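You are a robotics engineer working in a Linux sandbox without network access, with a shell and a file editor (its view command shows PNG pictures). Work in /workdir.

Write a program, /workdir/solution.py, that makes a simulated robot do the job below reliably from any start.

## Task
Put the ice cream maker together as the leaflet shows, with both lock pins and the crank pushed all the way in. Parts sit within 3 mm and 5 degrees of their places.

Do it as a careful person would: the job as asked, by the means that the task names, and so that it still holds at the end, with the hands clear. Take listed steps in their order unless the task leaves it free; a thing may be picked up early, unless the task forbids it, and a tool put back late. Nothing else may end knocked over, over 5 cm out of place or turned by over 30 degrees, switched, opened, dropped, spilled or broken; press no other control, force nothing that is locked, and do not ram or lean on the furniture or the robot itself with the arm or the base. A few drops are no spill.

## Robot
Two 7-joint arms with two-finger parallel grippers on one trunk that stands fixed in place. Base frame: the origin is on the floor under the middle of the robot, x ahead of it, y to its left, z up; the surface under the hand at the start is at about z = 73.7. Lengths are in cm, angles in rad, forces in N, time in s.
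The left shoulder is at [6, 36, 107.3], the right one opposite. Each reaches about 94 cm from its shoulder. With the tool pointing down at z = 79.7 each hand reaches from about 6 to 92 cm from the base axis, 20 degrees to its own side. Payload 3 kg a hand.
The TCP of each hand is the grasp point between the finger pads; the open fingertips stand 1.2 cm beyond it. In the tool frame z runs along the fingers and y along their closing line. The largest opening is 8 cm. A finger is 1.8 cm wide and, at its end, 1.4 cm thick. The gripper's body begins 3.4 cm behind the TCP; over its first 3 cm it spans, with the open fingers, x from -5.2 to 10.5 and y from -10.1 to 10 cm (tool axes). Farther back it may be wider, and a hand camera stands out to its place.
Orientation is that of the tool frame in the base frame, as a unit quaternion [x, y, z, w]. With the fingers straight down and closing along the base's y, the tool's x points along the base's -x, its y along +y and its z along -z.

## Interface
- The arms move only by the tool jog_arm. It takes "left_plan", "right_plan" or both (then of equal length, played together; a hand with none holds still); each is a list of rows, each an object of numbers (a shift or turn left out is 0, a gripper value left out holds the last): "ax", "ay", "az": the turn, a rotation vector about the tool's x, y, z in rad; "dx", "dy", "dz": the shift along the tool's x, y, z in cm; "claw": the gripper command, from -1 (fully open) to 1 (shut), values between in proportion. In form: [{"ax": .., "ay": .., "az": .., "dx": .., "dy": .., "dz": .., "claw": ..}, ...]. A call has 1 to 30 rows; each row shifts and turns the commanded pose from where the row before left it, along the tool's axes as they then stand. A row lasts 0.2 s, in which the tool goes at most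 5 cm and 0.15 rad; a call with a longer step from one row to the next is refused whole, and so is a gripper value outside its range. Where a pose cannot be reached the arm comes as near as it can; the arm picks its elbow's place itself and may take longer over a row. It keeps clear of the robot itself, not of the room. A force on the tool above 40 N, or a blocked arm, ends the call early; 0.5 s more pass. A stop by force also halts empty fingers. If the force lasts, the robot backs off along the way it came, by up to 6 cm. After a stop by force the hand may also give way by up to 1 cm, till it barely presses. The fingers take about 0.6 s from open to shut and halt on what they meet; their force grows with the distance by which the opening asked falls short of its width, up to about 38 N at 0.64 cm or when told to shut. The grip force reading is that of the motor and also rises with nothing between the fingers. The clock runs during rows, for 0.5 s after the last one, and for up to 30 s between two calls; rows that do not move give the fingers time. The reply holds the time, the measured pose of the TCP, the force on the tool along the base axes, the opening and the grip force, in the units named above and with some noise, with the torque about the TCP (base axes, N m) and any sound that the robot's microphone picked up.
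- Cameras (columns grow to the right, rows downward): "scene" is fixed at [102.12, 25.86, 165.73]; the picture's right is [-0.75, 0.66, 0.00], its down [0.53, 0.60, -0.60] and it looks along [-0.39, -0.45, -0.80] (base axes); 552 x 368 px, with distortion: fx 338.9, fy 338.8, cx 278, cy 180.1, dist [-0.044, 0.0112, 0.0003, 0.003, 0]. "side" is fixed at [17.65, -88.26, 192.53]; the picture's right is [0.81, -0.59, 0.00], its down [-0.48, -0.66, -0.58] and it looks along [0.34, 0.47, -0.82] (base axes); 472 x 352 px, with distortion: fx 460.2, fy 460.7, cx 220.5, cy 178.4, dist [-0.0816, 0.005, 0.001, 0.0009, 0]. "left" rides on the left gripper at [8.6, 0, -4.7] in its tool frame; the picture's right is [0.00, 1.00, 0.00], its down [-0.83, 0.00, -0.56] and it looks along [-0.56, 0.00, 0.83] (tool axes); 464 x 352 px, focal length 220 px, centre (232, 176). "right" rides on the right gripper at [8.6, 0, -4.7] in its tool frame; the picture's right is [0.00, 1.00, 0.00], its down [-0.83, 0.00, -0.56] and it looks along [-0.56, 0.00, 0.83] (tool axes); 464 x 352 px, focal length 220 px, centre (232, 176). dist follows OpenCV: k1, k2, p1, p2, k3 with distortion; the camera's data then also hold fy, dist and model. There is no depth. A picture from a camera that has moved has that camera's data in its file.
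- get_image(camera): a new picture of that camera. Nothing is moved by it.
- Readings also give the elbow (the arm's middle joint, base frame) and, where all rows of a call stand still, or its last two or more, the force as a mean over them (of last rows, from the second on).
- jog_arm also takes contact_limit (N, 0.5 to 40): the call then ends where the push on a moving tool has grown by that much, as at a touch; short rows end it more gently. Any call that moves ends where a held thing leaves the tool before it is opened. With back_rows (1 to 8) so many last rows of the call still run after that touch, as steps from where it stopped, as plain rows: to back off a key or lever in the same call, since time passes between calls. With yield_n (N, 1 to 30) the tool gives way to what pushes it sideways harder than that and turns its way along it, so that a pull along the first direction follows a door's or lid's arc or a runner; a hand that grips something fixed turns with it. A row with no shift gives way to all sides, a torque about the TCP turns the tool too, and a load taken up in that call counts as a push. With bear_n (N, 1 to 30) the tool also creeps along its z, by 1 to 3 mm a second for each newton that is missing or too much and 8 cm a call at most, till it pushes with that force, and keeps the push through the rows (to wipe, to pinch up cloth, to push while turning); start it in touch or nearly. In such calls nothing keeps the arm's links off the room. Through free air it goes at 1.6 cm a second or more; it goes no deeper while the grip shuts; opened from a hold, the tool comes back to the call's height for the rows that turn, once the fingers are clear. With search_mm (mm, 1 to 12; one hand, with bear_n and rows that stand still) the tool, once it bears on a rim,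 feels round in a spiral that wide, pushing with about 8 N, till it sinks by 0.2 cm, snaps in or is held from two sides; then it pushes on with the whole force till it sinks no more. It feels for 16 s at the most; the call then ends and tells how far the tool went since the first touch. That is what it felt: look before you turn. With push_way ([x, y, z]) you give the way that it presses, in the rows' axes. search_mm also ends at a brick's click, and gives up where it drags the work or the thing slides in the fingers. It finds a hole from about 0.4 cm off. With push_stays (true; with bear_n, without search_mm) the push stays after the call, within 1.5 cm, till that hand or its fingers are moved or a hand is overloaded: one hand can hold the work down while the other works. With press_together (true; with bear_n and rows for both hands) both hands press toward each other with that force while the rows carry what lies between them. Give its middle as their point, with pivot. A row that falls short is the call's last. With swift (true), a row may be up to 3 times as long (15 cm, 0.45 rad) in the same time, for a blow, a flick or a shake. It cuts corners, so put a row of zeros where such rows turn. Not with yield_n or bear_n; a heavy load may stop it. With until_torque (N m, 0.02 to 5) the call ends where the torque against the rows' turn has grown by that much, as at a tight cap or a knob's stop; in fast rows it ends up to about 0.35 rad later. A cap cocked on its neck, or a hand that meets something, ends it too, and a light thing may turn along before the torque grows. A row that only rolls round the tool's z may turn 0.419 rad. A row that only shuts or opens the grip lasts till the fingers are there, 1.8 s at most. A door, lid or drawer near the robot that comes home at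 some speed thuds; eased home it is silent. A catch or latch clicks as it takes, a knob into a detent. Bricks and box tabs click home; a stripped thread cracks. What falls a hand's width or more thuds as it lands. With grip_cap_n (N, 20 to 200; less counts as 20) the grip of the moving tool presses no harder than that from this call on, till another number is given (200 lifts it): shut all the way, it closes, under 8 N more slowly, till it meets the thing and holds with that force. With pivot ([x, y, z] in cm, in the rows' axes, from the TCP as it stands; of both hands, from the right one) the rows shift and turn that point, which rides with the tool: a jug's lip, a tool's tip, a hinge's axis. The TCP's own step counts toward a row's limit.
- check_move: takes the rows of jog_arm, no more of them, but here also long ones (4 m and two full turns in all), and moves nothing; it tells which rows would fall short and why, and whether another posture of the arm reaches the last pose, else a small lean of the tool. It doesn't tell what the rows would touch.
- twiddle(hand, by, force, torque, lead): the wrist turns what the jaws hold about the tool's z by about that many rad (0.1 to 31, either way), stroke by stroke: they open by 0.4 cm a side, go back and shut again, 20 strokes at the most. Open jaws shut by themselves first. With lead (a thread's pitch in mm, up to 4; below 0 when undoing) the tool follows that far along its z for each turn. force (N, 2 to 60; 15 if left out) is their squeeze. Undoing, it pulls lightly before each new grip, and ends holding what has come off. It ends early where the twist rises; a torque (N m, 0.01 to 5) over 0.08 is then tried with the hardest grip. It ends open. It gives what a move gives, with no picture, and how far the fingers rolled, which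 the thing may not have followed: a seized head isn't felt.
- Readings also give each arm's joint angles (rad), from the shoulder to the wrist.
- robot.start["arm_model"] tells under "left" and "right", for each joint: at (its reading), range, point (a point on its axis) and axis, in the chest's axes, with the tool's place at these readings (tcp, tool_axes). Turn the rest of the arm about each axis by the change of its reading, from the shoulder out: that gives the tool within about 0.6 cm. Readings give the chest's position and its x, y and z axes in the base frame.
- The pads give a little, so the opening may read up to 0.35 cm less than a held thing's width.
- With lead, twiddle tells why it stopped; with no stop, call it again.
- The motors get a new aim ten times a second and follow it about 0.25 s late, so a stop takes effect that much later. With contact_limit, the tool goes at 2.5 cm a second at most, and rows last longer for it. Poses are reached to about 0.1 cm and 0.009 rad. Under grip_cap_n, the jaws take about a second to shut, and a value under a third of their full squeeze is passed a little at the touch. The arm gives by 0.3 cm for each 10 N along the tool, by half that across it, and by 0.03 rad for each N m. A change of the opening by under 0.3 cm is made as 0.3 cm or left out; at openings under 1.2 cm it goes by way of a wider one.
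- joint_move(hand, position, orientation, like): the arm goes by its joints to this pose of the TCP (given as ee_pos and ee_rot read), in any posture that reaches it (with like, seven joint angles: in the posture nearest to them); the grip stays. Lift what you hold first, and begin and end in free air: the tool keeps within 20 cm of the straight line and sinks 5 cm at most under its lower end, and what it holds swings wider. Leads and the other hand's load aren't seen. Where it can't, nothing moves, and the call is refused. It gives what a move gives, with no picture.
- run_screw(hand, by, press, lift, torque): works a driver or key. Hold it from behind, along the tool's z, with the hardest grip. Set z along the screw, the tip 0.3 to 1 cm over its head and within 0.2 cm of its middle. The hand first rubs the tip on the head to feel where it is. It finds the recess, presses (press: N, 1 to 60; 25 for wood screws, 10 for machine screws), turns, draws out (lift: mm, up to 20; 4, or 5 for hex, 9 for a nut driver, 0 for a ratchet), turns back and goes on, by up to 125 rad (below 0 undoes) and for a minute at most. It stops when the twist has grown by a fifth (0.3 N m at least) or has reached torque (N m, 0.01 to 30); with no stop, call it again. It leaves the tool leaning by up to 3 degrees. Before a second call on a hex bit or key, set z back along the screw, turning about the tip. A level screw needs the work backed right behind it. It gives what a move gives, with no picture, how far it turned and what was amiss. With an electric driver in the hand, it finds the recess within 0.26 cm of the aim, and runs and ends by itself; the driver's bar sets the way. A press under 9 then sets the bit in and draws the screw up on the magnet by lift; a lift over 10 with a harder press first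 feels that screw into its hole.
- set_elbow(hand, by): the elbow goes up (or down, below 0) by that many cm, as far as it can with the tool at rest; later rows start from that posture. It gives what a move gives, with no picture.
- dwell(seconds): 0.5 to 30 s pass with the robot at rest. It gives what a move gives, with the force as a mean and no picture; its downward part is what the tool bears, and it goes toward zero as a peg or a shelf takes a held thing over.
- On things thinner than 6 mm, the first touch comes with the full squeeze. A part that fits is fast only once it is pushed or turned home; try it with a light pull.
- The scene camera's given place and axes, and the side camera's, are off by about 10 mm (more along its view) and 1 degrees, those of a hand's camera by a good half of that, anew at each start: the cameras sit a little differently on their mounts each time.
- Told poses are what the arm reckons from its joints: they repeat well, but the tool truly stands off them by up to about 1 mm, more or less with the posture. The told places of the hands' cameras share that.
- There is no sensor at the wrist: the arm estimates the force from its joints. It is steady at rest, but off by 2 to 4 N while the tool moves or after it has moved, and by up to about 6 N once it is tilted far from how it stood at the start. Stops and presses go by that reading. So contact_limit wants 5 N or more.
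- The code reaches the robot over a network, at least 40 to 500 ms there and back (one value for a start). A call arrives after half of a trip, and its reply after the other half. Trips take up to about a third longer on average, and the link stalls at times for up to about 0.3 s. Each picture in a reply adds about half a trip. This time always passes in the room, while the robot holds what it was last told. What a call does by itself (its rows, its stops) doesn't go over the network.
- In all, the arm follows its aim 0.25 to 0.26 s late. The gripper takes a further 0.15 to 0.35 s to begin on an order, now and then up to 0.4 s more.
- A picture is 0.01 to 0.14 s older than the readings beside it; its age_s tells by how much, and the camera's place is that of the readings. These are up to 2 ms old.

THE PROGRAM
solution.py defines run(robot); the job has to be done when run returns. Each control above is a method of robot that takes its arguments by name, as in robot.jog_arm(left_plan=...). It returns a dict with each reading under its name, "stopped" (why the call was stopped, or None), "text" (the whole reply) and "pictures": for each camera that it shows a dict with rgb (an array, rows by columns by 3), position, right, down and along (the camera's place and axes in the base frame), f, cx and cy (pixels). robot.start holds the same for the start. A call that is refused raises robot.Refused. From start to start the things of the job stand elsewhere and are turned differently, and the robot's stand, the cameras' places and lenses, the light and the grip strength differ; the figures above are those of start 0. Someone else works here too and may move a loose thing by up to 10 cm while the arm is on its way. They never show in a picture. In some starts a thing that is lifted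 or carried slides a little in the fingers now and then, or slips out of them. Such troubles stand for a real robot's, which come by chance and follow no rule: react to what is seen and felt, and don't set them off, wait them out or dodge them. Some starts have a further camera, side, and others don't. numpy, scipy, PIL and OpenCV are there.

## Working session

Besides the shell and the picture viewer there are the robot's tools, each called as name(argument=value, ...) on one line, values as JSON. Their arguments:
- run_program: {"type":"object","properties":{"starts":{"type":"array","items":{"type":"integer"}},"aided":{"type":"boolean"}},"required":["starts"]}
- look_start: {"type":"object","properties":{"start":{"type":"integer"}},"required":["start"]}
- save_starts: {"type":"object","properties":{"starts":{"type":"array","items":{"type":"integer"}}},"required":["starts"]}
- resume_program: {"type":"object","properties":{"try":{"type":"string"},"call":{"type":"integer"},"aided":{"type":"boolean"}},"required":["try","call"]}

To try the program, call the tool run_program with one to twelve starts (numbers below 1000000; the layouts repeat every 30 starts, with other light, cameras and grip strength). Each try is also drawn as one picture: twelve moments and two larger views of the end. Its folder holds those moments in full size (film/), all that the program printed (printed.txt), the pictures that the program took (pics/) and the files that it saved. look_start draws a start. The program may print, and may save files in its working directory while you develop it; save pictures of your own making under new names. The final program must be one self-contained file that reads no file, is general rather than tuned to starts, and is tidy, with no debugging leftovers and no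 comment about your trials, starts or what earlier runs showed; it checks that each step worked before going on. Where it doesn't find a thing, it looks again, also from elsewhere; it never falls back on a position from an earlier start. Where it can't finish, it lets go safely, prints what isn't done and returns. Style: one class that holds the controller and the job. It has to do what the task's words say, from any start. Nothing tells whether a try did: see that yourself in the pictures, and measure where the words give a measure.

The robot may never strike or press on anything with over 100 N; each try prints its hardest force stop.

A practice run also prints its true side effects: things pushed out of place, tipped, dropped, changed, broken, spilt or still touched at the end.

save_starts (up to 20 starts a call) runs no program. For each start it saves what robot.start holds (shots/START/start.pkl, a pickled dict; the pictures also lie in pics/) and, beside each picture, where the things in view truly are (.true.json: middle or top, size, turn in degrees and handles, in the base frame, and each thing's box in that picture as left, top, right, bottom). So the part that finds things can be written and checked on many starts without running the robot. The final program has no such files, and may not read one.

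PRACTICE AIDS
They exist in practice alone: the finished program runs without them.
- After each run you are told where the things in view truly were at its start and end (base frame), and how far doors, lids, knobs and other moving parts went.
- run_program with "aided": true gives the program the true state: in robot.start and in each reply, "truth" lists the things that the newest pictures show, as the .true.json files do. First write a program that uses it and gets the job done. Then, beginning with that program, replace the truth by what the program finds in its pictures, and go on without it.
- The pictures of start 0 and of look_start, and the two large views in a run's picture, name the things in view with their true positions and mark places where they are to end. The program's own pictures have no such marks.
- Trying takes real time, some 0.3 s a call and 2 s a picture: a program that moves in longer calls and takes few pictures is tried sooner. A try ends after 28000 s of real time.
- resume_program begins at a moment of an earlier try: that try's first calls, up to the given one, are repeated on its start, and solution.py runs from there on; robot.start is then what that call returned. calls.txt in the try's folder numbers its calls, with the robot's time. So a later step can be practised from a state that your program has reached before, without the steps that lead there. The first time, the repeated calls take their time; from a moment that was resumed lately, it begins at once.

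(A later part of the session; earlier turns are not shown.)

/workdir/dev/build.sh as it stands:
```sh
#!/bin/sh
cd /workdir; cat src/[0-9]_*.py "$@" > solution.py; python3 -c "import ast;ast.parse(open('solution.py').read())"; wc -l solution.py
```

```bash
cd /workdir; cat src/4_parts.py; cat src/2_shapes.py | sed -n 60,128p
```

```text
# ---------------------------------------------------------------- the hand, and how each part is taken and fitted

SIDE = {"left": 1, "right": -1}
OTHER = {"left": "right", "right": "left"}
TRAY = {"left": "tray 1", "right": "tray 2"}
# The hand behind the fingers, as boxes in the tool frame: body, plug, camera, its strut, wrist.
HAND_BOXES = np.array([[(-2.3, 2.3), (-10.2, 10.2), (-11, -3.4)], [(-5.2, 0), (-1.6, 1.6), (-7.8, -4.3)],
                       [(7, 10.5), (-1.7, 1.7), (-8, -4.4)], [(0, 8), (-1.2, 1.2), (-10, -6.5)],
                       [(-5, 5), (-10, 5), (-24, -11)]])
HAND_CORNERS = np.array([corner for sides in HAND_BOXES for corner in product(*sides)])
HAND_CLOUD = np.array([point for sides in HAND_BOXES
                       for point in product(*(np.linspace(a, b, int((b - a) / 2) + 2) for a, b in sides))])
FINGER_BOX = np.array([[(-0.95, 0.95), (0, 1.45), (-3.4, 1.2)]])
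FINGER_FLARE = 0.58
FREE_HEIGHT = 21.5
ARM_LENGTH = 71.85
# By how many cm a newton two arms give that press against each other.
GIVE = 0.06


def box_distance(boxes, points):
    outside = np.maximum(boxes[:, None, :, 0] - points, points - boxes[:, None, :, 1])
    return norm(outside.clip(0), axis=2).min(initial=99)


def pointing(yaw=0, pitch=0):
    """The tool down with its camera looking along yaw, then swung by pitch to point that way too."""
    return rz(yaw) @ ry(-pitch) @ DOWN


def tip_drop(pitch):
    """How far the lowest edge of pitched fingertips lies under the TCP."""
    return 1.2 * np.cos(np.radians(pitch)) + 0.9 * abs(np.sin(np.radians(pitch)))


def looking(point, yaw, slant, distance, roll=0):
    """The tool pose from which the hand's camera looks at a point."""
    return shift(*point) @ rz(yaw) @ ry(180 - slant) @ rz(90 + roll) @ shift(z=-distance) @ inv(MOUNT)


def touching(point, yaw, pitches, swings=(0,)):
    """Tool poses whose shut fingertips meet an upright face at a point, coming along yaw."""
    return [shift(*point) @ rz(yaw) @ rx(swing) @ pointing(0, pitch) @ shift(0.9, 0, -1.2) @ rz(flip)
            for pitch, swing, flip in product(pitches, swings, (0, 180))]


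def grips(poses, width, opening, cost=0.0):
    """Tool poses in a part's frame, each also with the hand turned round."""
    return [SimpleNamespace(pose=pose @ rz(flip), width=width, opening=opening, cost=cost)
            for pose, flip in product(poses, HALVES)]


def across_frame(x, z, aside, depth, leans, pitches=(0,)):
    """Tool poses that lean to either side round a line along the frame, the tips depth past it."""
    return [shift(x, 0, z) @ rx(side * lean) @ shift(0, -side * aside, tip_drop(pitch) - depth) @ pointing(0, pitch)
            for side, lean, pitch in product((1, -1), leans, pitches)]


def over_crank(along, down, depth, yaw):
    """Tool poses on a crank that lies on either side, along its shaft and down its arm, the tips depth under it."""
    return [rx(90 * side) @ shift(along, -down * side, tip_drop(pitch) - depth) @ pointing(yaw, pitch)
            for side, pitch in product((1, -1), PITCHES)]


# A grip that costs this much only serves to fetch a part, which is then taken anew.
FETCH = 25
ROUND = range(0, 360, 30)
HALVES = (0, 180)
PITCHES = (0, -10, 10, -20, 20, -30, 30, -40, 40)
GRIPS = {
    "tray": grips([rz(a) @ shift(x, 13 if a % 180 else 14.7, 2) @ DOWN
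                   for a, x in product(ROUND[::3], (0, -6, 6))], 0.6, 2.6),
    "tub": grips([rz(a) @ shift(0, 7.25, z) @ DOWN for a, z in product(range(0, 360, 15), (11.6, 12.9))
                  if abs(a % 180 - 90) > 25], 1.0, 3.2),
    "bracket": grips([shift(-8.9, 0.15, 14) @ pointing(0, p) for p in (0, 20, 40)], 3.7, 6),
    "pinned bracket": grips([shift(-8.7, -0.66, 14) @ pointing(0, p) for p in (0, 20, 40)], 5.3, 7.5),
    "can": grips([rz(a) @ shift(0, 3.85, 10.1) @ pointing(0, p) for a, p in product(ROUND, PITCHES)], 0.38, 2)
    + grips([rz(a) @ shift(0, 3.85, 10.4) @ pointing(0, p)
             for a, p in product(HALVES, (-62, -50, 50, 62))], 0.38, 2, FETCH),
    "dasher": grips([shift(z=13) @ pointing(a, p) for a, p in product((0, 45, 90, 135), PITCHES)], 0.8, 4)
    + grips([shift(z=1.1) @ pointing(a, p) for a, p in product((45, 135, 225, 315), (90, 105, 120))], 0.8, 3, FETCH),
    "cover": grips([shift(z=1.42 + tip_drop(p)) @ pointing(a, p) for a, p in product(ROUND[:6], PITCHES)], 2.3, 5),
    "gear": grips([shift(z=0.2 + tip_drop(p)) @ pointing(a, p) for a, p in product(ROUND[:6], PITCHES)], 4.0, 6.5),
    "frame": grips([shift(z=3.4) @ pointing(a, p) for a, p in product((0, -20, 20, -32, 32), PITCHES)], 4.1, 6.5)
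    + grips([shift(-5.2, 0, 2.9) @ pointing(0, p) for p in PITCHES], 1.4, 4, 7)
    + grips(across_frame(3.6, 4.4, 0.1, 0.85, (25, 30, 35, 37, 38)), 2.2, 4.4, FETCH)
    + grips(across_frame(6, 4.4, 0.1, 0.85, (15, 30)), 2.2, 4.4, FETCH)
    + grips(across_frame(-5.2, 2.9, 0, 0.7, (90,), PITCHES[:7]), 1.0, 2.6, FETCH)
    + grips(across_frame(5.2, 4.4, 0.55, 1.2, (70, 80, 90), PITCHES[:7]), 3.1, 4.4, FETCH),
    "pin": grips([shift(0, -1.5, tip_drop(p) - 0.72) @ pointing(90, p) for p in (0, 10, 15, 20, 25, 30, 40)], 1.5, 3.2)
    + grips([shift(0, y, tip_drop(p) - 0.6) @ pointing(90, p)
             for y, p in product((-1.4, -0.8, -0.2), PITCHES)], 1.5, 2.4, FETCH)
    + grips([shift(0, 0.8, tip_drop(p) - 0.6) @ pointing(0, p) for p in PITCHES], 4.7, 6, FETCH + 2),
    "crank": grips(over_crank(0.32, 1.75, 0.85, 90), 0.72, 2.2) + grips(over_crank(3.3, 7.5, 0.75, 0), 1.95, 3.8, FETCH)
    + grips(over_crank(-3, 0, 0.45, 0) + over_crank(-6, 0, 0.4, 0), 0.95, 2.6, FETCH + 1),
}
# The share of a thing's edges that pictures must confirm for it to be found beyond doubt.
SURE = {"tray": 0.36, "tub": 0.3, "can": 0.45, "dasher": 0.36, "cover": 0.45,
        "gear": 0.29, "frame": 0.34, "pin": 0.3, "crank": 0.36}
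# How a thing may lie on a level top, the usual way first, each with the turn after which it looks the same (0: any).
RESTS = {
    "tray": [(SAME, 180)],
    "tub": [(SAME, 180)],
    "can": [(SAME, 0), (shift(z=4) @ ry(90), 360)],
    "dasher": [(SAME, 90), (shift(z=2.58) @ ry(90) @ rz(45), 360)],
    "cover": [(SAME, 0)],
    "gear": [(SAME, 0)],
    "frame": [(shift(z=z) @ rx(tilt), 360) for z, tilt in ((0, 0), (0.66, 70), (2.08, 90), (0.66, -70), (2.08, -90))],
    "pin": [(shift(z=0.8), 360)],
    "crank": [(shift(z=1) @ rx(side), 360) for side in (-90, 90)],
}


def step(hand, seat, turns, way, run, force=0, braces=None, presses=None):
    """A step of the leaflet: the seat in the tub's frame, the turns that the part may have there, the way it goes
    in and the length over which it is guided. A push fit also has the most force that it may need, the places
    where the other hand backs the tub, and those where fingertips can press it."""
    return SimpleNamespace(hand=hand, seat=seat, turns=turns, way=np.array(way, float), run=run,
                           force=force, braces=braces, presses=presses)


STEPS = {
    "can": step("left", shift(z=1.2), ROUND, -UP, 11.7),
    "dasher": step("left", shift(z=1.6), (0, 90, 180, 270), -UP, 10.4),
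    "cover": step("left", shift(z=11.2), ROUND, -UP, 4.6),
    "gear": step("left", shift(z=13.7), ROUND, -UP, 2.1),
    "frame": step("right", shift(z=12.8), HALVES, -UP, 2.4),
    "pin 1": step("right", shift(8.07, -1.75, 14.0), range(0, 360, 15), (0, 1, 0), 3.2, 26,
                  touching((8.1, 2.1, 14.4), -90, (35, 45, 55), (0, 8, 15)), touching((0, -1.6, 0), 90, (35, 45))),
    "pin 2": step("right", shift(-8.07, -1.75, 14.0), range(0, 360, 15), (0, 1, 0), 3.2, 26,
                  touching((-8.1, 2.1, 14.4), -90, (35, 45, 55), (0, 15, 30)), touching((0, -1.6, 0), 90, (35, 45))),
    "crank": step("right", shift(10.9, 0, 17.2), (60, 75, 90, 270, 285, 300), (-1, 0, 0), 6.3, 32,
                  touching((-9.85, 0, 14.5), 0, (25, 40), (-20, 0, 20)),
                  touching((0.64, 0, 0), 180, (30,), (-20, 0, 20))),
}
# Tool poses, about the root of the crank's handle, that hold it midway through a stroke.
HANDLE_HOLDS = [shift(x=5) @ rx(swing) @ pointing(180, pitch) @ shift(z=-0.3)
                for pitch, swing in product((12, 20), (-12, 0, 12, 25, 37, 50))]


def kind_of(name):
    return name.split()[0]
    normals = marks[:, 6:12].reshape(-1, 2, 3)
    middle = (triangles.min((0, 1)) + triangles.max((0, 1))) / 2
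    return SimpleNamespace(
        triangles=triangles, colours=np.array(colours), points=marks[:, :3], tangents=marks[:, 3:6],
        normals=normals, lengths=marks[:, 12], crease=normals.prod(1).sum(1) < 0.8, middle=middle,
        radius=norm(triangles - middle, axis=2).max(), grain=grain,
        cloud=marks[np.unique(np.round(marks[:, :3] / 0.6), axis=0, return_index=True)[1], :3])


def tray_solids():
    profile = [(0, 0), (1, 0), (1, 1.45), (0.96, 1.45), (0.96, TRAY_FLOOR), (0, TRAY_FLOOR)]
    return [solid([(13.25, 15), (-13.25, 15), (-13.25, -15), (13.25, -15)], profile, PLAIN)]


def tub_solids():
    """Origin under the middle, the label and the pin holes toward -y, the crank's side toward +x."""
    solids = [lathe([(0, 0), (6.8, 0), (7.78, 12.5), (7.15, 12.9), (6.2, 1.2), (0, 1.2)], PLAIN, sides=36),
              lathe([(7.3, 9.5), (7.6, 9.5), (7.66, 10.3), (7.3, 10.3)], PLAIN, sides=36)]
    for end in (1, -1):
        solids.append(rod(0.48, 1.5, 1.74, GREEN, shift(8.1 * end, 0, 14.0) @ rx(90)))
        solids += [box(sorted(np.multiply(xs, end)), ys, zs, GREEN) for xs, ys, zs in (
            ((6.92, 9.3), (0.77, 2.03), (12.8, 15.16)), ((6.92, 9.3), (-1.73, -0.77), (12.8, 15.16)),
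            ((9.4, 9.78), (-1.73, 2.03), (12.8, 15.16)), ((7.65, 9.78), (-1.73, 2.03), (12.55, 12.8)),
            ((7.72, 8.05), (-0.95, 0.95), (9.6, 12.5)))]
    return solids


def dasher_solids():
    """Origin at the foot; the slots of the paddles are drawn as plain patches."""
    solids = [rod(0.41, 0, 14.2, STEEL, bevels=(0.22, 0.22))]
    for side in map(rz, (0, 90, 180, 270)):
        solids.append(prism([(0, 2.3), (2.9, 2.3), (3.5, 2.9), (3.5, 9.2), (0, 9.2)], -0.15, 0.15, PALE, side @ rx(90)))
        solids += [box((1.1, 2.7), (-0.16, 0.16), (z - 0.52, z + 0.52), PLAIN, side) for z in (3.85, 5.75, 7.65)]
    return solids


def frame_solids():
    """Origin between the feet, the tube toward +x; the pin holes are drawn as plain patches."""
    dome = [(0, 2.4), (1.97, 2.4), (1.97, 3.35), (2.08, 3.35), (2.08, 5.1), (1.9, 5.4), (1.3, 5.7), (0, 5.8)]
    return [box((-9.27, 9.27), (-0.7, 0.7), (2.43, 3.41), GREEN),
            *(box((6.9, 9.27), (-0.7, 0.7), (0, 2.43), GREEN, rz(end)) for end in (0, 180)),
            *(rod(0.33, -0.71, 0.71, PLAIN, shift(x, 0, 1.22) @ rx(90)) for x in (-8.12, 8.12)),
            lathe(dome, GREEN),
            lathe([(0.7, 0), (1, 0), (1, 8.23), (0.7, 8.23)], GREEN, shift(z=4.4) @ ry(90))]


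def crank_solids():
    """Origin where the shaft, which points toward -x, meets the arm, which hangs toward -z."""
    section = [(0.12, -0.75), (0.52, -0.75), (0.64, -0.6), (0.64, 0.6), (0.52, 0.75), (0.12, 0.75), (0, 0.6), (0, -0.6)]
    return [rod(0.5, -8.95, 0.3, STEEL, ry(90), (0.2, 0)), prism(section, -8.22, 0.72, GREEN),
            rod(1.0, 0.75, 6.1, RED, shift(z=-7.5) @ ry(90), (0.28, 0.32))]


SHAPES = {
    "tray": shape_of(tray_solids(), 0.8),
    "tub": shape_of(tub_solids(), 0.3),
    "framed tub": shape_of(tub_solids() + [(rings + 12.8 * UP, colour) for rings, colour in frame_solids()], 0.35),
    "can": shape_of([lathe([(0, 0), (3.97, 0), (4, 10.8), (3.7, 10.8), (3.7, 0.4), (0, 0.4)], PALE, sides=36)], 0.4),
    "dasher": shape_of(dasher_solids(), 0.4),
    "cover": shape_of([lathe([(0.47, 0), (4.44, 0), (4.44, 1.02), (4.28, 1.2), (1.2, 1.2), (1.2, 2.5), (0.47, 2.5)],
                             PALE, sides=36)], 0.3),
    "gear": shape_of([lathe([(0.47, 0), (1.9, 0), (1.9, 1.2), (0.6, 1.2), (0.47, 1.05)], BRASS, sides=36)], 0.25, 0.2),
    "frame": shape_of(frame_solids(), 0.35),
    "pin": shape_of([rod(0.8, -1.6, 0, RED, rx(-90), (0.19, 0)), rod(0.3, -0.3, 3.2, STEEL, rx(-90), (0, 0.22))], 0.15),
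    "crank": shape_of(crank_solids(), 0.3),
}
PADS = shape_of([box((-0.87, 0.87), (4, 4.85), (-0.5, 1.06), PLAIN, rz(side)) for side in (0, 180)], 0.15)
FINGER = shape_of([box((-0.95, 0.95), (0, 1.5), (-0.65, 1.1), PLAIN),
                   prism([(0.8, -0.5), (1.8, -3.4), (3.3, -3.4), (1.7, -0.5)], -1.1, 1.1, PLAIN, ry(90) @ rz(90))], 1.0)
```

```bash
cd /workdir; cat dev/lg.sh; ls runs | tail -12; sh dev/lg.sh 053_start392 395 480 200
```

```text
#!/bin/sh
# lg.sh run from to
awk -F'[][]' -v a=$2 -v b=$3 '$2>=a && $2<=b' /workdir/runs/$1*/log.txt | sed 's/!! stops so far: [0-9]*, the hardest at [0-9]* N//; s/(the readings are from after the stop); the commanded pose is now the measured one//; s/  */ /g; s/contact_limit/cl/' | cut -c1-${4:-220}
046_start405
046_start410
046_start416
047_start392
048_start392
049_start383
050_start383
051_start392
052_start392
053_start392
054_start392
055_start310
[395] . r push_in>push_home>push_on>feel 14 t 883.1 [ 75.62 -17.37 92.53] F [ 5. -1. -2.] w 0.77 27.2 j 0.8 {'cl': 13.370175602374783} Fo [-1. -0. 2.] [53.9, -2.39, 88.35] !! stopped in row 9 (right h
[396] . r push_in>push_home>push_on>move 1 t 884.3 [ 75.74 -17.43 92.47] F [ 3. -1. -2.] w 0.77 27.7 j 0.8 Fo [-1. -1. 2.] [53.89, -2.33, 88.37] 
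[397] . r push_in>push_home>settle>move 1 t 885.4 [ 76.09 -17.19 92.53] F [ 1. 1. -5.] w 0.77 26.6 j 0.8 Fo [-1. -0. 2.] [53.88, -2.34, 88.37] 
[398] . r push_in>push_home>settle 1 t 886.5 [ 76.16 -17.1 92.61] F [-3. 2. -6.] w 0.8 27.1 j 0.8 Fo [-1. -1. 2.] [53.88, -2.33, 88.37] 
[399] . r push_in>push_home>settle 1 t 887.7 [ 76.25 -17.22 92.62] F [-1. 3. -6.] w 0.8 26.9 j 0.8 Fo [-1. -1. 2.] [53.89, -2.32, 88.37] 
[400] . l push_in>push_home>push_on 1 t 888.9 [54.19 -2.42 88.32] F [-3. 2. 3.] w 0.0 0.1 j 0.5 Fo [-1. 2. -6.] [76.23, -17.28, 92.64] 
[401] . r push_in>push_home>push_on>feel 10 t 891.9 [ 75.6 -17.17 93.01] F [12. -6. -3.] w 0.8 27.3 j 0.8 {'cl': 32.0} Fo [-11. 7. 3.] [53.92, -2.34, 88.21] 
[402] . l push_in>push_home>push_on 1 t 893.1 [54.08 -2.37 88.11] F [-20. 12. 2.] w 0.0 0.0 j 0.5 Fo [16. -8. -6.] [75.69, -17.28, 92.9] 
[403] . r push_in>push_home>push_on>feel 13 t 896.6 [ 75.15 -16.99 93.29] F [ 2. 1. -4.] w 0.77 26.9 j 0.8 {'cl': 14.800087833808892} Fo [-3. 1. 2.] [53.61, -2.24, 87.83] !! stopped in row 13 (right h
[404] . r push_in>push_home>push_on>move 1 t 897.8 [ 75.18 -17.09 93.21] F [ 2. 1. -5.] w 0.77 27.6 j 0.8 Fo [-2. 0. 2.] [53.59, -2.19, 87.83] 
[405] . r push_in>push_home>settle>move 3 t 899.4 [ 75.89 -17.07 91.94] F [ 7. -4. 3.] w 0.77 26.7 j 0.8 Fo [-2. -1. 3.] [53.59, -2.2, 87.83] 
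[406] . r push_in>push_home>settle 1 t 900.5 [ 75.55 -16.78 91.64] F [ 6. -2. 4.] w 0.77 27.3 j 0.8 Fo [-2. -1. 2.] [53.59, -2.2, 87.83] 
[407] . r push_in>push_home>settle 1 t 901.7 [ 75.58 -16.77 91.55] F [ 4. -0. 6.] w 0.8 26.9 j 0.8 Fo [-2. -1. 3.] [53.58, -2.19, 87.84] 
[408] . l push_in>push_home>push_on 1 t 903.0 [53.83 -2.21 87.77] F [-17. 10. 7.] w 0.0 0.1 j 0.5 Fo [ 6. -1. 3.] [75.62, -16.89, 91.51] 
[409] . r push_in>push_home>push_on>feel 12 t 906.4 [ 75.04 -17.08 91.86] F [ 26. -16. 4.] w 0.8 27.3 j 0.8 {'cl': 25.88840724195751} Fo [-24. 14. 9.] [53.63, -2.12, 87.73] 
[410] . l push_in>push_home>push_on 1 t 907.7 [53.79 -2.32 87.78] F [ 0. -0. 1.] w 0.0 0.1 j 0.5 Fo [ 3. -1. -1.] [75.34, -17.21, 91.93] !! stopped in row 1 (left hand): the force on the tool passed i
[410] PRINT crank: the left arm was stopped: stopped in row 1 (left hand): the force on the tool passed its limit at 48 N 
[412] . l <lambda>>recover>move 7 t 912.0 [53.79 -2.3 96.96] F [0. 2. 2.] w 0.0 0.2 j 0.7 
[413] . r <lambda>>recover>move 5 t 914.0 [ 75.08 -17.23 97.47] F [-1. 6. -9.] w 0.84 26.8 j 0.9 
[414] . l recover>park>travel>move 24 t 919.9 [ 37.87 42.07 112.03] F [0. 1. 1.] w 0.0 0.1 j 0.2 
[415] . r recover>park>travel>move 17 t 922.0 [ 73.3 -22.17 97.6 ] F [0. 2. 2.] w 0.0 21.1 j 0.9 !! stopped in row 5 (right hand): the held thing left the tool; the commanded pose is now the measured 
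[415] PRINT crank: the crank slipped out of the fingers
[417] . l <lambda>>recover>move 1 t 925.1 [ 37.88 42.03 112.02] F [0. 2. 1.] w 0.0 0.1 j 0.2 
[418] . r <lambda>>recover>move 1 t 926.3 [ 73.31 -22.16 97.59] F [0. 2. 2.] w 0.0 20.6 j 0.9 
[419] . r recover>park>travel>move 16 t 930.5 [ 37.99 -41.98 112.07] F [-1. 1. -1.] w 0.0 21.1 j 0.6 
[420] UNWIND right [-0.911, -0.908, 0.571, 2.59, 0.445, 1.389, -0.616] [-0.145, -0.752, -0.031, 2.62, -0.026, 1.267, -0.155] []
[421] . r locate>look_at>travel>move 15 t 936.9 [ 58.75 -8.05 102.59] F [-2. -0. -0.] w 0.0 21.4 j 0.4 
[423] . r locate>look_at>travel>move 13 t 941.1 [ 60.73 -12. 102.64] F [-0. -0. 0.] w 0.0 21.0 j 0.4 
[424] refit FAIL framed tub n=1 v=2 share 0.12 moved 0.43 err [-1.55 1.49 -0.21] yaw 3.8 tilt 0.0/0
[424] refit FAIL framed tub n=6 v=2 share 0.27 moved 0.54 err [-0.07 -0.13 -0.06] yaw -179.4 tilt 0.0/0
[425] . r locate>look_at>park>travel>move 15 t 949.4 [ 37.99 -41.97 112.27] F [0. 1. 0.] w 0.0 20.7 j 0.1 
[426] . l locate>look_at>travel>move 14 t 953.2 [ 69.56 22.78 104.37] F [-0. 1. 2.] w 0.0 0.1 j 0.4 
[428] . l locate>look_at>travel>move 12 t 957.3 [ 65.59 10.34 104.5 ] F [1. 1. 2.] w 0.0 0.0 j 0.4 
[430] . l locate>look_at>travel>move 17 t 962.4 [ 59.24 0.68 113.53] F [ 0. 1. -0.] w 0.0 0.1 j 0.6 
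[432] . l locate>look_at>travel>move 13 t 966.7 [ 54.06 -5.97 113.64] F [-1. 2. 0.] w 0.0 0.1 j 0.5 
[434] . l locate>look_at>park>travel>move 18 t 972.0 [ 37.95 42.01 112.15] F [2. 1. 2.] w 0.0 0.0 j -0.0 
[435] . r locate>look_at>travel>move 14 t 975.8 [ 53.72 -8.29 113.53] F [ 1. 0. -2.] w 0.0 20.8 j 0.6 
[437] . r locate>look_at>travel>move 13 t 980.1 [ 57.61 -15.87 113.62] F [ 2. -0. -1.] w 0.0 21.2 j 0.5 
[439] . r locate>look_at>travel>move 20 t 985.8 [ 55.07 -38.6 106.74] F [-1. 0. 0.] w 0.0 20.8 j 0.3 
[441] . r locate>look_at>travel>move 13 t 990.0 [ 53.95 -47.01 106.77] F [0. 0. 1.] w 0.0 21.1 j 0.2 
[442] refit ok framed tub n=6 v=10 share 0.29 moved 0.37 err [-0.04 -0.11 -0.08] yaw -179.6 tilt 0.0/0
[443] . r locate>look_at>travel>move 15 t 1008.7 [61.66 -9.68 99.26] F [0. 1. 1.] w 0.0 21.1 j 0.5 
[445] . r locate>look_at>travel>move 13 t 1013.1 [ 62.78 -12.36 99.18] F [-1. 2. -1.] w 0.0 20.9 j 0.6 
[446] refit ok framed tub n=1 v=2 share 0.34 moved 0.04 err [-0.07 -0.11 -0.06] yaw -0.1 tilt 0.0/0
[446] ATTEMPT crank t=1013.1
[447] . r locate>look_at>travel>move 16 t 1018.6 [ 69.12 -21.48 97.09] F [ 1. 0. -1.] w 0.0 20.6 j 0.4 
[449] . r locate>look_at>travel>move 13 t 1022.8 [ 69.68 -23.87 97.06] F [-0. 0. -0.] w 0.0 21.0 j 0.5 
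[450] refit FAIL crank n=1 v=2 share 0.01 moved 0.31 err [ -0.71 -0.71 -19.81] yaw 40.1 tilt 0.1/6
[450] refit ok crank n=372 v=2 share 0.60 moved 1.32 err [-0.01 -0.02 -0.03] yaw 0.1 tilt 85.8/6
[451] . r locate>look_at>travel>move 13 t 1051.0 [ 69.66 -20.74 108.04] F [ 0. 1. -1.] w 0.0 21.6 j 0.4 
[453] . r locate>look_at>travel>move 13 t 1055.3 [ 70.34 -23.57 108.13] F [-1. 2. -1.] w 0.0 21.4 j 0.5 
[454] refit ok crank n=1 v=2 share 0.66 moved 0.09 err [-0.01 -0.01 -0.07] yaw -0.1 tilt 86.7/6
[456] . r press_in>brace>park>travel>move 14 t 1060.5 [ 38.01 -42.02 112.15] F [-0. 0. -1.] w 0.0 21.3 j 0.2 
[458] . l press_in>brace>set_fingers 1 t 1062.1 [ 37.94 41.98 112.15] F [1. 1. 2.] w 0.0 0.0 j -0.0 
[459] . l press_in>brace>travel>move 19 t 1066.9 [55.05 -1.91 92.31] F [ 0. -0. 2.] w 0.0 0.1 j 0.2 
[460] refit ok framed tub n=1 v=1 share 0.46 moved 0.15 err [ 0.05 -0.02 -0.07] yaw 0.7 tilt 0.0/0
[461] . l press_in>brace>move 3 t 1069.5 [55.51 -2.14 89.31] F [0. 2. 2.] w 0.0 0.0 j 0.2 
[462] . l press_in>brace>settle>move 2 t 1070.9 [56.25 -2.86 89.25] F [-2. 1. 2.] w 0.0 0.1 j 0.2 
[463] . r press_in>set_fingers 1 t 1072.1 [ 38.04 -42.01 112.14] F [ 0. 0. -0.] w 0.0 21.2 j 0.2 
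[464] . r press_in>travel>move 30 t 1079.1 [ 74.74 -22.23 97.54] F [ 1. -1. -0.] w 0.0 20.8 j 0.4 
[465] . r press_in>travel>move 7 t 1081.3 [ 77.03 -21.22 95.29] F [-0. 1. -2.] w 0.0 21.2 j 0.4 !! right hand out of reach, approached as far as the arm can: row 6 (row 6: the arm is stretched; short 
[465] PRINT crank: the right arm did not get where it should
[467] . l <lambda>>recover>move 6 t 1085.4 [56.24 -2.82 96.97] F [-0. 3. 1.] w 0.0 0.0 j 0.3 
[468] . r <lambda>>recover>move 2 t 1086.8 [ 76.35 -21.39 96.98] F [ 1. 1. -0.] w 0.0 20.8 j 0.4 
[469] . l recover>park>travel>move 18 t 1091.5 [ 37.91 42.07 111.91] F [0. 1. 2.] w 0.0 0.0 j -0.0 
[470] . r recover>park>travel>move 30 t 1098.5 [ 39.63 -41.32 111.44] F [2. 2. 0.] w 0.0 20.8 j 0.2 
[471] . r recover>park>travel>move 5 t 1100.5 [ 38.08 -42.11 112.1 ] F [ 2. 2. -1.] w 0.0 21.2 j 0.2 
[472] . r locate>look_at>travel>move 15 t 1104.5 [ 60.01 -9.6 102.68] F [ 1. -2. -0.] w 0.0 21.0 j 0.7 
[474] . r locate>look_at>travel>move 13 t 1108.9 [ 61.83 -13.47 102.79] F [-1. 0. 1.] w 0.0 21.3 j 0.8 
[475] refit ok framed tub n=1 v=2 share 0.38 moved 0.16 err [-0.04 -0.14 -0.05] yaw -0.1 tilt 0.0/0
[475] ATTEMPT crank t=1108.9
[476] . r locate>look_at>travel>move 16 t 1114.3 [ 70.17 -20.92 107.18] F [ 0. 0. -2.] w 0.0 20.9 j 0.6 
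[478] . r locate>look_at>travel>move 13 t 1118.6 [ 70.71 -23.28 107.14] F [ 0. 2. -1.] w 0.0 21.1 j 0.7 
[479] refit ok crank n=1 v=2 share 0.66 moved 0.07 err [-0.13 0. -0.08] yaw -0.2 tilt 86.9/6
```

```bash
cd /workdir; cat dev/hooks.py; cat dev/resume.py; cat tmp/x2.py; cat tmp/x3.py
```

```text
# ================= development logging (not part of the final program)
import pickle, time, traceback, sys
np.set_printoptions(suppress=True, precision=2, linewidth=220)
LOG = []; VIEWS = []; FITS = []; STATE = SimpleNamespace(truth=None, n=0, job=None, last={})
TN = {'ice cream tub': 'tub', 'cream can': 'can', 'dasher': 'dasher', 'can cover': 'cover', 'drive gear': 'gear', 'gear frame': 'frame', 'can tray': 'tray', 'gear tray': 'tray', 'lock pin': 'pin', 'hand crank': 'crank'}
def log(*a): LOG.append(f'[{STATE.n}] ' + ' '.join(map(str, a)))
class Spy:
    def __init__(s, r): s.r = r; s.start = r.start; s.Refused = r.Refused
    def __getattr__(s, k):
        def f(**kw):
            o = getattr(s.r, k)(**kw); STATE.n += 1
            STATE.truth = o.get('truth') or STATE.truth
            extra = [l[:260] for l in o['text'].split('\n') if not l.startswith(('left_', 'right_', 'clock', 'chest', 'left joints allow', 'right joints allow', 'every row', 'stops so far'))]
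            if k == 'jog_arm':
                h = 'left' if 'left_plan' in kw else 'right'; rows = kw[h + '_plan']
                who = '>'.join(f.name for f in traceback.extract_stack()[-7:-1] if f.name not in ('play', 'w', 'run', 'install', 'attempt'))
                log('   .', h[0], who, len(rows), 't', o['clock'], np.array(o[h + '_ee_pos']), 'F', np.array(o[h + '_wrist_force']).round(), 'w', o[h + '_grip_width'], o[h + '_grip_force'], 'j', round(o[h + '_joint angles'][2], 1),
                    {a: b for a, b in kw.items() if 'plan' not in a} or '', f"Fo {np.round(o[OTHER[h] + '_wrist_force'])} {o[OTHER[h] + '_ee_pos']}" if 'push' in who and 'aim' not in who and '>brace' not in who else '', ('!! ' + ' | '.join(extra)) if extra else '')
            elif k == 'joint_move': log('UNWIND', kw['hand'], STATE.job.readings[kw['hand'] + '_joint angles'], o[kw['hand'] + '_joint angles'], extra)
            elif k != 'get_image' and extra: log('   .', k, extra)
            return o
        return f
_mv = make_view
def make_view(*a):
    v = _mv(*a); v.id = len(VIEWS); v.truth = STATE.truth; v.name = str(STATE.n); VIEWS.append(v)
    if STATE.job.poses.get('pin 2') is not None:
        for o in VIEWS[:-14]: pack(o)
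    return v
def pack(v):
    if v.smooth is not None: v.smooth = None; v.blind = v.blind.astype('f4'); v.rgb = cv2.imencode('.png', v.rgb)[1]
def versus(kind, pose, truth):
    kind = kind.split()[-1]; c = transform(pose, SHAPES[kind].middle); ts = [t for t in truth or [] if TN.get(t['name']) == kind]
    if not ts: return f'at {c}'
    t = min(ts, key=lambda t: norm(c - t['centre']))
    return f"err {c - t['centre']} yaw {wrap(heading(pose[:, 0]) - t['yaw']):.1f} tilt {between(pose[:3, 2], UP):.1f}/{t['tilt']}"
_fit = fit
def fit(shape, pose, views, axes, spread, blind=(), reach=8):
    r = _fit(shape, pose, views, axes, spread, blind, reach); k = next((k for k in SHAPES if SHAPES[k] is shape), 'pads')
    FITS.append(dict(n=STATE.n, kind=k, pose=pose, views=[v.id for v in views], axes=axes, spread=spread, reach=reach, out=r, world=dict(STATE.job.poses), held=STATE.job.held and STATE.job.held.name, by='fit_from' if any(f.name == 'see_held' for f in traceback.extract_stack()) else 'refit')); return r
def hook(name, after=None, before=None):
    f = getattr(Assembler, name)
    def w(s, *a, **kw):
        n = len(FITS)
        if before: log(before(s, *a))
        r = f(s, *a, **kw)
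        if after: log(after(s, r, FITS[n:], *a))
        return r
    setattr(Assembler, name, w)
def fits_line(fs):
    if not fs: return 'no candidates'
    b = max(fs, key=lambda f: f['out'][1])
    return f"{b['kind']} n={len(fs)} v={len(b['views'])} share {b['out'][1]:.2f} moved {norm((b['out'][0] - b['pose'])[:3, 3]):.2f} " + versus(b['kind'], b['out'][0], sum([VIEWS[i].truth or [] for i in b['views'][::-1]], []))
hook('refit', lambda s, r, fs, *a: f"  refit {'ok' if r else 'FAIL'} " + fits_line(fs) + (f' short {s.short_by(s.held.name):.2f}' if s.held else ''))
hook('see_held', lambda s, r, fs, *a: '  held ' + fits_line(fs) + f' inhand {s.held.pose[:3, 3]} short {s.short_by(s.held.name):.2f} askew {between((s.tool(s.held.hand) @ s.held.pose)[:3, :3] @ STEPS[s.held.name].way, s.way_in(s.held.name)):.0f}')
def grip_line(s, n, h, r): return f'{h} {r.pose[:3, 3]} lean {np.degrees(s.posture(h, s.poses[n] @ r.pose)[0]).round()} roll {s.posture(h, s.poses[n] @ r.pose)[2]:.0f} strain {s.strain(h, s.poses[n] @ r.pose):.1f}'
hook('choose_grip', lambda s, r, fs, n: f'  grip {n} ' + ('None' if r is None else grip_line(s, n, *r)))
hook('slide_tub', before=lambda s, g: f'SLIDE {s.poses["tub"][:2, 3]} {heading(s.poses["tub"][:, 0]):.0f} -> {g[:2, 3]} {heading(g[:, 0]):.0f} {s.station_costs(g[None])[0].round(1)}')
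hook('hand_over', lambda s, r, fs: f'HANDOVER {r}', lambda s: 'HANDOVER')
hook('set_down', before=lambda s: 'SETDOWN')
SNAPS = {}
def snap(s): SNAPS[STATE.n] = pickle.dumps({k: v for k, v in vars(s).items() if k not in ('robot', 'readings') and not callable(v)} | {'readings': {k: v for k, v in s.readings.items() if k != 'pictures'}})
hook('attempt', before=lambda s, n: snap(s) or f'ATTEMPT {n} t={s.readings["clock"]}')
hook('choose_seat', before=lambda s: snap(s) or '  SEAT')
hook('release', before=lambda s, *a: f'  release short {s.short_by(s.held.name):.2f}')
hook('inspect', lambda s, r, fs, n, h: f'INSPECT {n} {r} {np.array(s.seat_error(n))} {(inv(STEPS[n].seat) @ inv(s.poses["tub"]) @ s.poses[n])[:3, 3]}')
_print = print
def print(*a): log('PRINT', *a); _print(f'[{STATE.n}]', *a)
def verdict(robot):
    ts = robot.get_image(camera='scene').get('truth')
    if not ts: return
    tub = next(t for t in ts if t['name'] == 'ice cream tub'); T = inv(shift(*tub['centre']) @ rz(tub['yaw']))
    _print('END ' + '; '.join(f"{TN[t['name']][:3]} {transform(T, t['centre']).round(1)} {t['tilt']}" for t in ts if TN.get(t['name'], 'tub') not in ('tub', 'tray')).replace('  ', ' ').replace('[ ', '['))
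def begin(robot): return Assembler(robot)
def work(job): job.run()
def run(robot):
    job = STATE.job = begin(Spy(robot)); t = time.process_time()
    try: work(job); verdict(robot)
    except Exception: log(traceback.format_exc()); _print(traceback.format_exc()[-100:])
    finally:
        _print('cpu', round(time.process_time() - t), 'pics', len(VIEWS), 'done', len(job.done), 'MB', __import__('resource').getrusage(0).ru_maxrss // 1024)
        open('log.txt', 'w').write('\n'.join(LOG) + '\n')
        for v in VIEWS: pack(v)
        pickle.dump(dict(views=[vars(v) for v in VIEWS], fits=FITS, clutter=job.clutter, table=job.table, snaps=SNAPS), open('dump.pkl', 'wb'))
# resume.py run n [extra.py] : builds solution.py that goes on from the snapshot at call n
import sys,glob,pickle,base64,zlib,os
d=pickle.load(open(glob.glob(f'/workdir/runs/{sys.argv[1]}*/dump.pkl')[0],'rb')); n=int(sys.argv[2])
assert n in d['snaps'],sorted(d['snaps'])
open('/workdir/tmp/resume.py','w').write(f'''
import base64, zlib
def begin(robot):
    job = Assembler.__new__(Assembler); vars(job).update(pickle.loads(zlib.decompress(base64.b64decode({base64.b64encode(zlib.compress(d['snaps'][n]))!r}))))
    job.robot = robot; STATE.n = {n}; vars(job).setdefault("drawn", []); vars(job).setdefault("missed_at", np.zeros(3)); vars(job).setdefault("ground", np.concatenate([job.cloud(t) for t in TRAY.values()])[:, :2])
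    if job.held: job.held.mishaps = 0
    return job
def first(job): pass
def work(job):
    first(job); job.survey = lambda: None; install = job.install
    job.install = lambda name: None if name in job.done or name not in ONLY else install(name)
    job.run()
ONLY = list(STEPS)
''')
os.system('sh /workdir/dev/build.sh dev/hooks.py tmp/resume.py '+' '.join(sys.argv[3:]))
_aim = Assembler.aim
def aim(s, name, seat):
    _aim(s, name, seat); s.settle('right', shift(*s.poses['tub'][:3, :3] @ ERR) @ s.tool('right'))
Assembler.aim = aim
Assembler.hang_crank = lambda s: True
ERR = (0, 0.85, 0.1)
_si = Assembler.start_in
def si(s, name):
    STEPS[name].force = 24; r = _si(s, name); STEPS[name].force = 32; s.move('right', shift(z=-0.8) @ s.tool('right')); return shift(z=-0.8) @ r
Assembler.start_in = si
Assembler.hang_crank = lambda s: True
```

```bash
cd /workdir; sh dev/lg.sh 053_start392 363 396 260; sh dev/lg.sh 053_start392 464 465 700
```

```text
[363] ATTEMPT crank t=825.2
[363] SEAT
[366] . l push_in>brace>set_fingers 1 t 828.1 [ 37.96 41.97 112.08] F [1. 1. 2.] w 0.0 21.0 j 0.1 
[367] . l push_in>brace>travel>move 24 t 834.0 [52.93 -1.66 92.12] F [0. 0. 2.] w 0.0 20.8 j 0.5 
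[368] refit ok framed tub n=1 v=1 share 0.49 moved 0.10 err [ 0.05 0.04 -0.06] yaw 0.4 tilt 0.0/0 short 8.63
[369] . l push_in>brace>move 3 t 836.5 [53.5 -1.98 89.35] F [0. 3. 3.] w 0.0 21.2 j 0.4 
[370] . l push_in>brace>settle>move 2 t 837.9 [54.32 -2.47 89.28] F [-1. 2. 2.] w 0.0 20.8 j 0.4 
[371] . r push_in>aim>aim>travel>move 19 t 842.7 [ 82.81 -21.47 95.79] F [-0. 1. -0.] w 0.77 26.9 j 0.8 
[372] held crank n=9 v=1 share 0.40 moved 0.54 err [-0. 0.02 0.05] yaw -0.3 tilt 91.7/3 inhand [-1.7 0.29 1.04] short 11.81 askew 1
[373] . r push_in>aim>aim>move 3 t 845.2 [ 75.89 -17.47 95.85] F [-0. 1. -0.] w 0.77 26.9 j 0.9 
[374] held crank n=9 v=1 share 0.49 moved 0.11 err [ 0.02 -0.01 -0.06] yaw 0.4 tilt 91.7/2 inhand [-1.74 0.29 1.13] short 3.83 askew 0
[374] refit ok framed tub n=1 v=2 share 0.32 moved 0.14 err [-0.04 0.07 -0.16] yaw -1.1 tilt 0.0/0 short 3.92
[375] . r push_in>aim>aim>move 4 t 848.5 [ 78.38 -19.47 91.96] F [-1. 1. -0.] w 0.77 26.5 j 0.8 
[376] held crank n=9 v=1 share 0.45 moved 0.09 err [-0.05 0.01 -0.14] yaw -0.1 tilt 90.4/0 inhand [-1.73 0.35 1.2 ] short 7.09 askew 0
[377] . r push_in>aim>aim>settle>move 1 t 850.5 [ 78.12 -19.31 92.05] F [ 0. 2. -1.] w 0.77 26.7 j 0.8 
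[378] . r push_in>aim>aim>settle 1 t 851.7 [ 78.11 -19.42 91.96] F [-0. 2. -1.] w 0.77 27.0 j 0.8 
[379] . r push_in>aim>settle>move 2 t 853.1 [ 78.51 -18.7 92. ] F [ 1. 2. -1.] w 0.77 27.1 j 0.8 
[380] . r push_in>aim>settle 1 t 854.2 [ 78.51 -18.69 92.08] F [ 1. 2. -1.] w 0.77 26.7 j 0.8 
[381] . r push_in>start_in>settle>move 1 t 855.4 [ 78.51 -18.69 92.08] F [ 1. 2. -1.] w 0.77 27.8 j 0.8 Fo [0. 1. 2.] [54.36, -2.46, 89.26] 
[382] . r push_in>start_in>feel 28 t 861.9 [ 76.6 -17.71 92.24] F [14. -7. -2.] w 0.77 27.0 j 0.8 {'cl': 19.2} Fo [-10. 5. 1.] [54.06, -2.35, 89.13] 
[383] held crank n=9 v=1 share 0.49 moved 0.14 err [-0.07 -0.02 -0.06] yaw 0.1 tilt 87.1/3 inhand [-1.82 0.29 1.18] short 4.74 askew 2
[384] . l push_in>push_home>push_on 1 t 863.9 [54.16 -2.45 89.11] F [-14. 7. 2.] w 0.0 20.9 j 0.4 Fo [15. -7. -4.] [76.66, -17.79, 92.2] 
[385] . r push_in>push_home>push_on>feel 11 t 867.0 [ 75.87 -17.32 92.43] F [ 24. -15. 1.] w 0.8 26.7 j 0.8 {'cl': 15.022644509771013} Fo [-22. 12. 2.] [53.85, -2.36, 88.96] 
[386] . l push_in>push_home>push_on 1 t 868.2 [54.05 -2.35 88.84] F [-32. 19. 3.] w 0.0 21.2 j 0.4 Fo [ 29. -18. -2.] [75.96, -17.49, 92.32] 
[387] . r push_in>push_home>push_on>feel 14 t 870.3 [ 75.95 -17.53 92.46] F [ 5. -1. -2.] w 0.77 26.9 j 0.8 {'cl': 8.0} Fo [-1. 2. 3.] [53.96, -2.23, 88.71] !! stopped in row 6 (left hand): the force on the tool passed its limit at 41 N 
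[388] . r push_in>push_home>push_on>move 1 t 871.4 [ 76.02 -17.56 92.46] F [ 4. 0. -3.] w 0.77 27.2 j 0.8 Fo [-0. 2. 3.] [53.91, -2.23, 88.74] 
[389] . r push_in>push_home>settle>move 1 t 872.6 [ 76.38 -17.35 92.11] F [ 1. 0. -2.] w 0.77 27.1 j 0.8 Fo [0. 2. 3.] [53.9, -2.26, 88.73] 
[390] . r push_in>push_home>settle 1 t 873.8 [ 76.39 -17.34 92.09] F [ 0. 2. -1.] w 0.77 26.8 j 0.8 Fo [0. 2. 3.] [53.91, -2.25, 88.74] 
[391] . r push_in>push_home>settle 1 t 875.0 [ 76.45 -17.36 92.04] F [-1. 3. -0.] w 0.77 26.6 j 0.8 Fo [0. 2. 3.] [53.9, -2.25, 88.74] 
[392] . l push_in>push_home>push_on 1 t 876.1 [54.17 -2.42 88.72] F [-7. 3. 3.] w 0.0 0.1 j 0.5 Fo [-0. 2. -1.] [76.49, -17.41, 92.04] 
[393] . r push_in>push_home>push_on>feel 10 t 879.1 [ 75.85 -17.34 92.28] F [15. -7. 0.] w 0.77 27.0 j 0.8 {'cl': 32.0} Fo [-11. 6. 3.] [54.0, -2.36, 88.64] 
[394] . l push_in>push_home>push_on 1 t 880.2 [54.17 -2.4 88.59] F [-16. 8. 2.] w 0.0 0.1 j 0.5 Fo [17. -8. -1.] [75.92, -17.44, 92.2] 
[395] . r push_in>push_home>push_on>feel 14 t 883.1 [ 75.62 -17.37 92.53] F [ 5. -1. -2.] w 0.77 27.2 j 0.8 {'cl': 13.370175602374783} Fo [-1. -0. 2.] [53.9, -2.39, 88.35] !! stopped in row 9 (right hand): the force on the tool changed by as much as was asked;
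[396] . r push_in>push_home>push_on>move 1 t 884.3 [ 75.74 -17.43 92.47] F [ 3. -1. -2.] w 0.77 27.7 j 0.8 Fo [-1. -1. 2.] [53.89, -2.33, 88.37] 
[464] . r press_in>travel>move 30 t 1079.1 [ 74.74 -22.23 97.54] F [ 1. -1. -0.] w 0.0 20.8 j 0.4 
[465] . r press_in>travel>move 7 t 1081.3 [ 77.03 -21.22 95.29] F [-0. 1. -2.] w 0.0 21.2 j 0.4 !! right hand out of reach, approached as far as the arm can: row 6 (row 6: the arm is stretched; short by 3.0 cm and 0.0 rad)
[465] PRINT crank: the right arm did not get where it should
```

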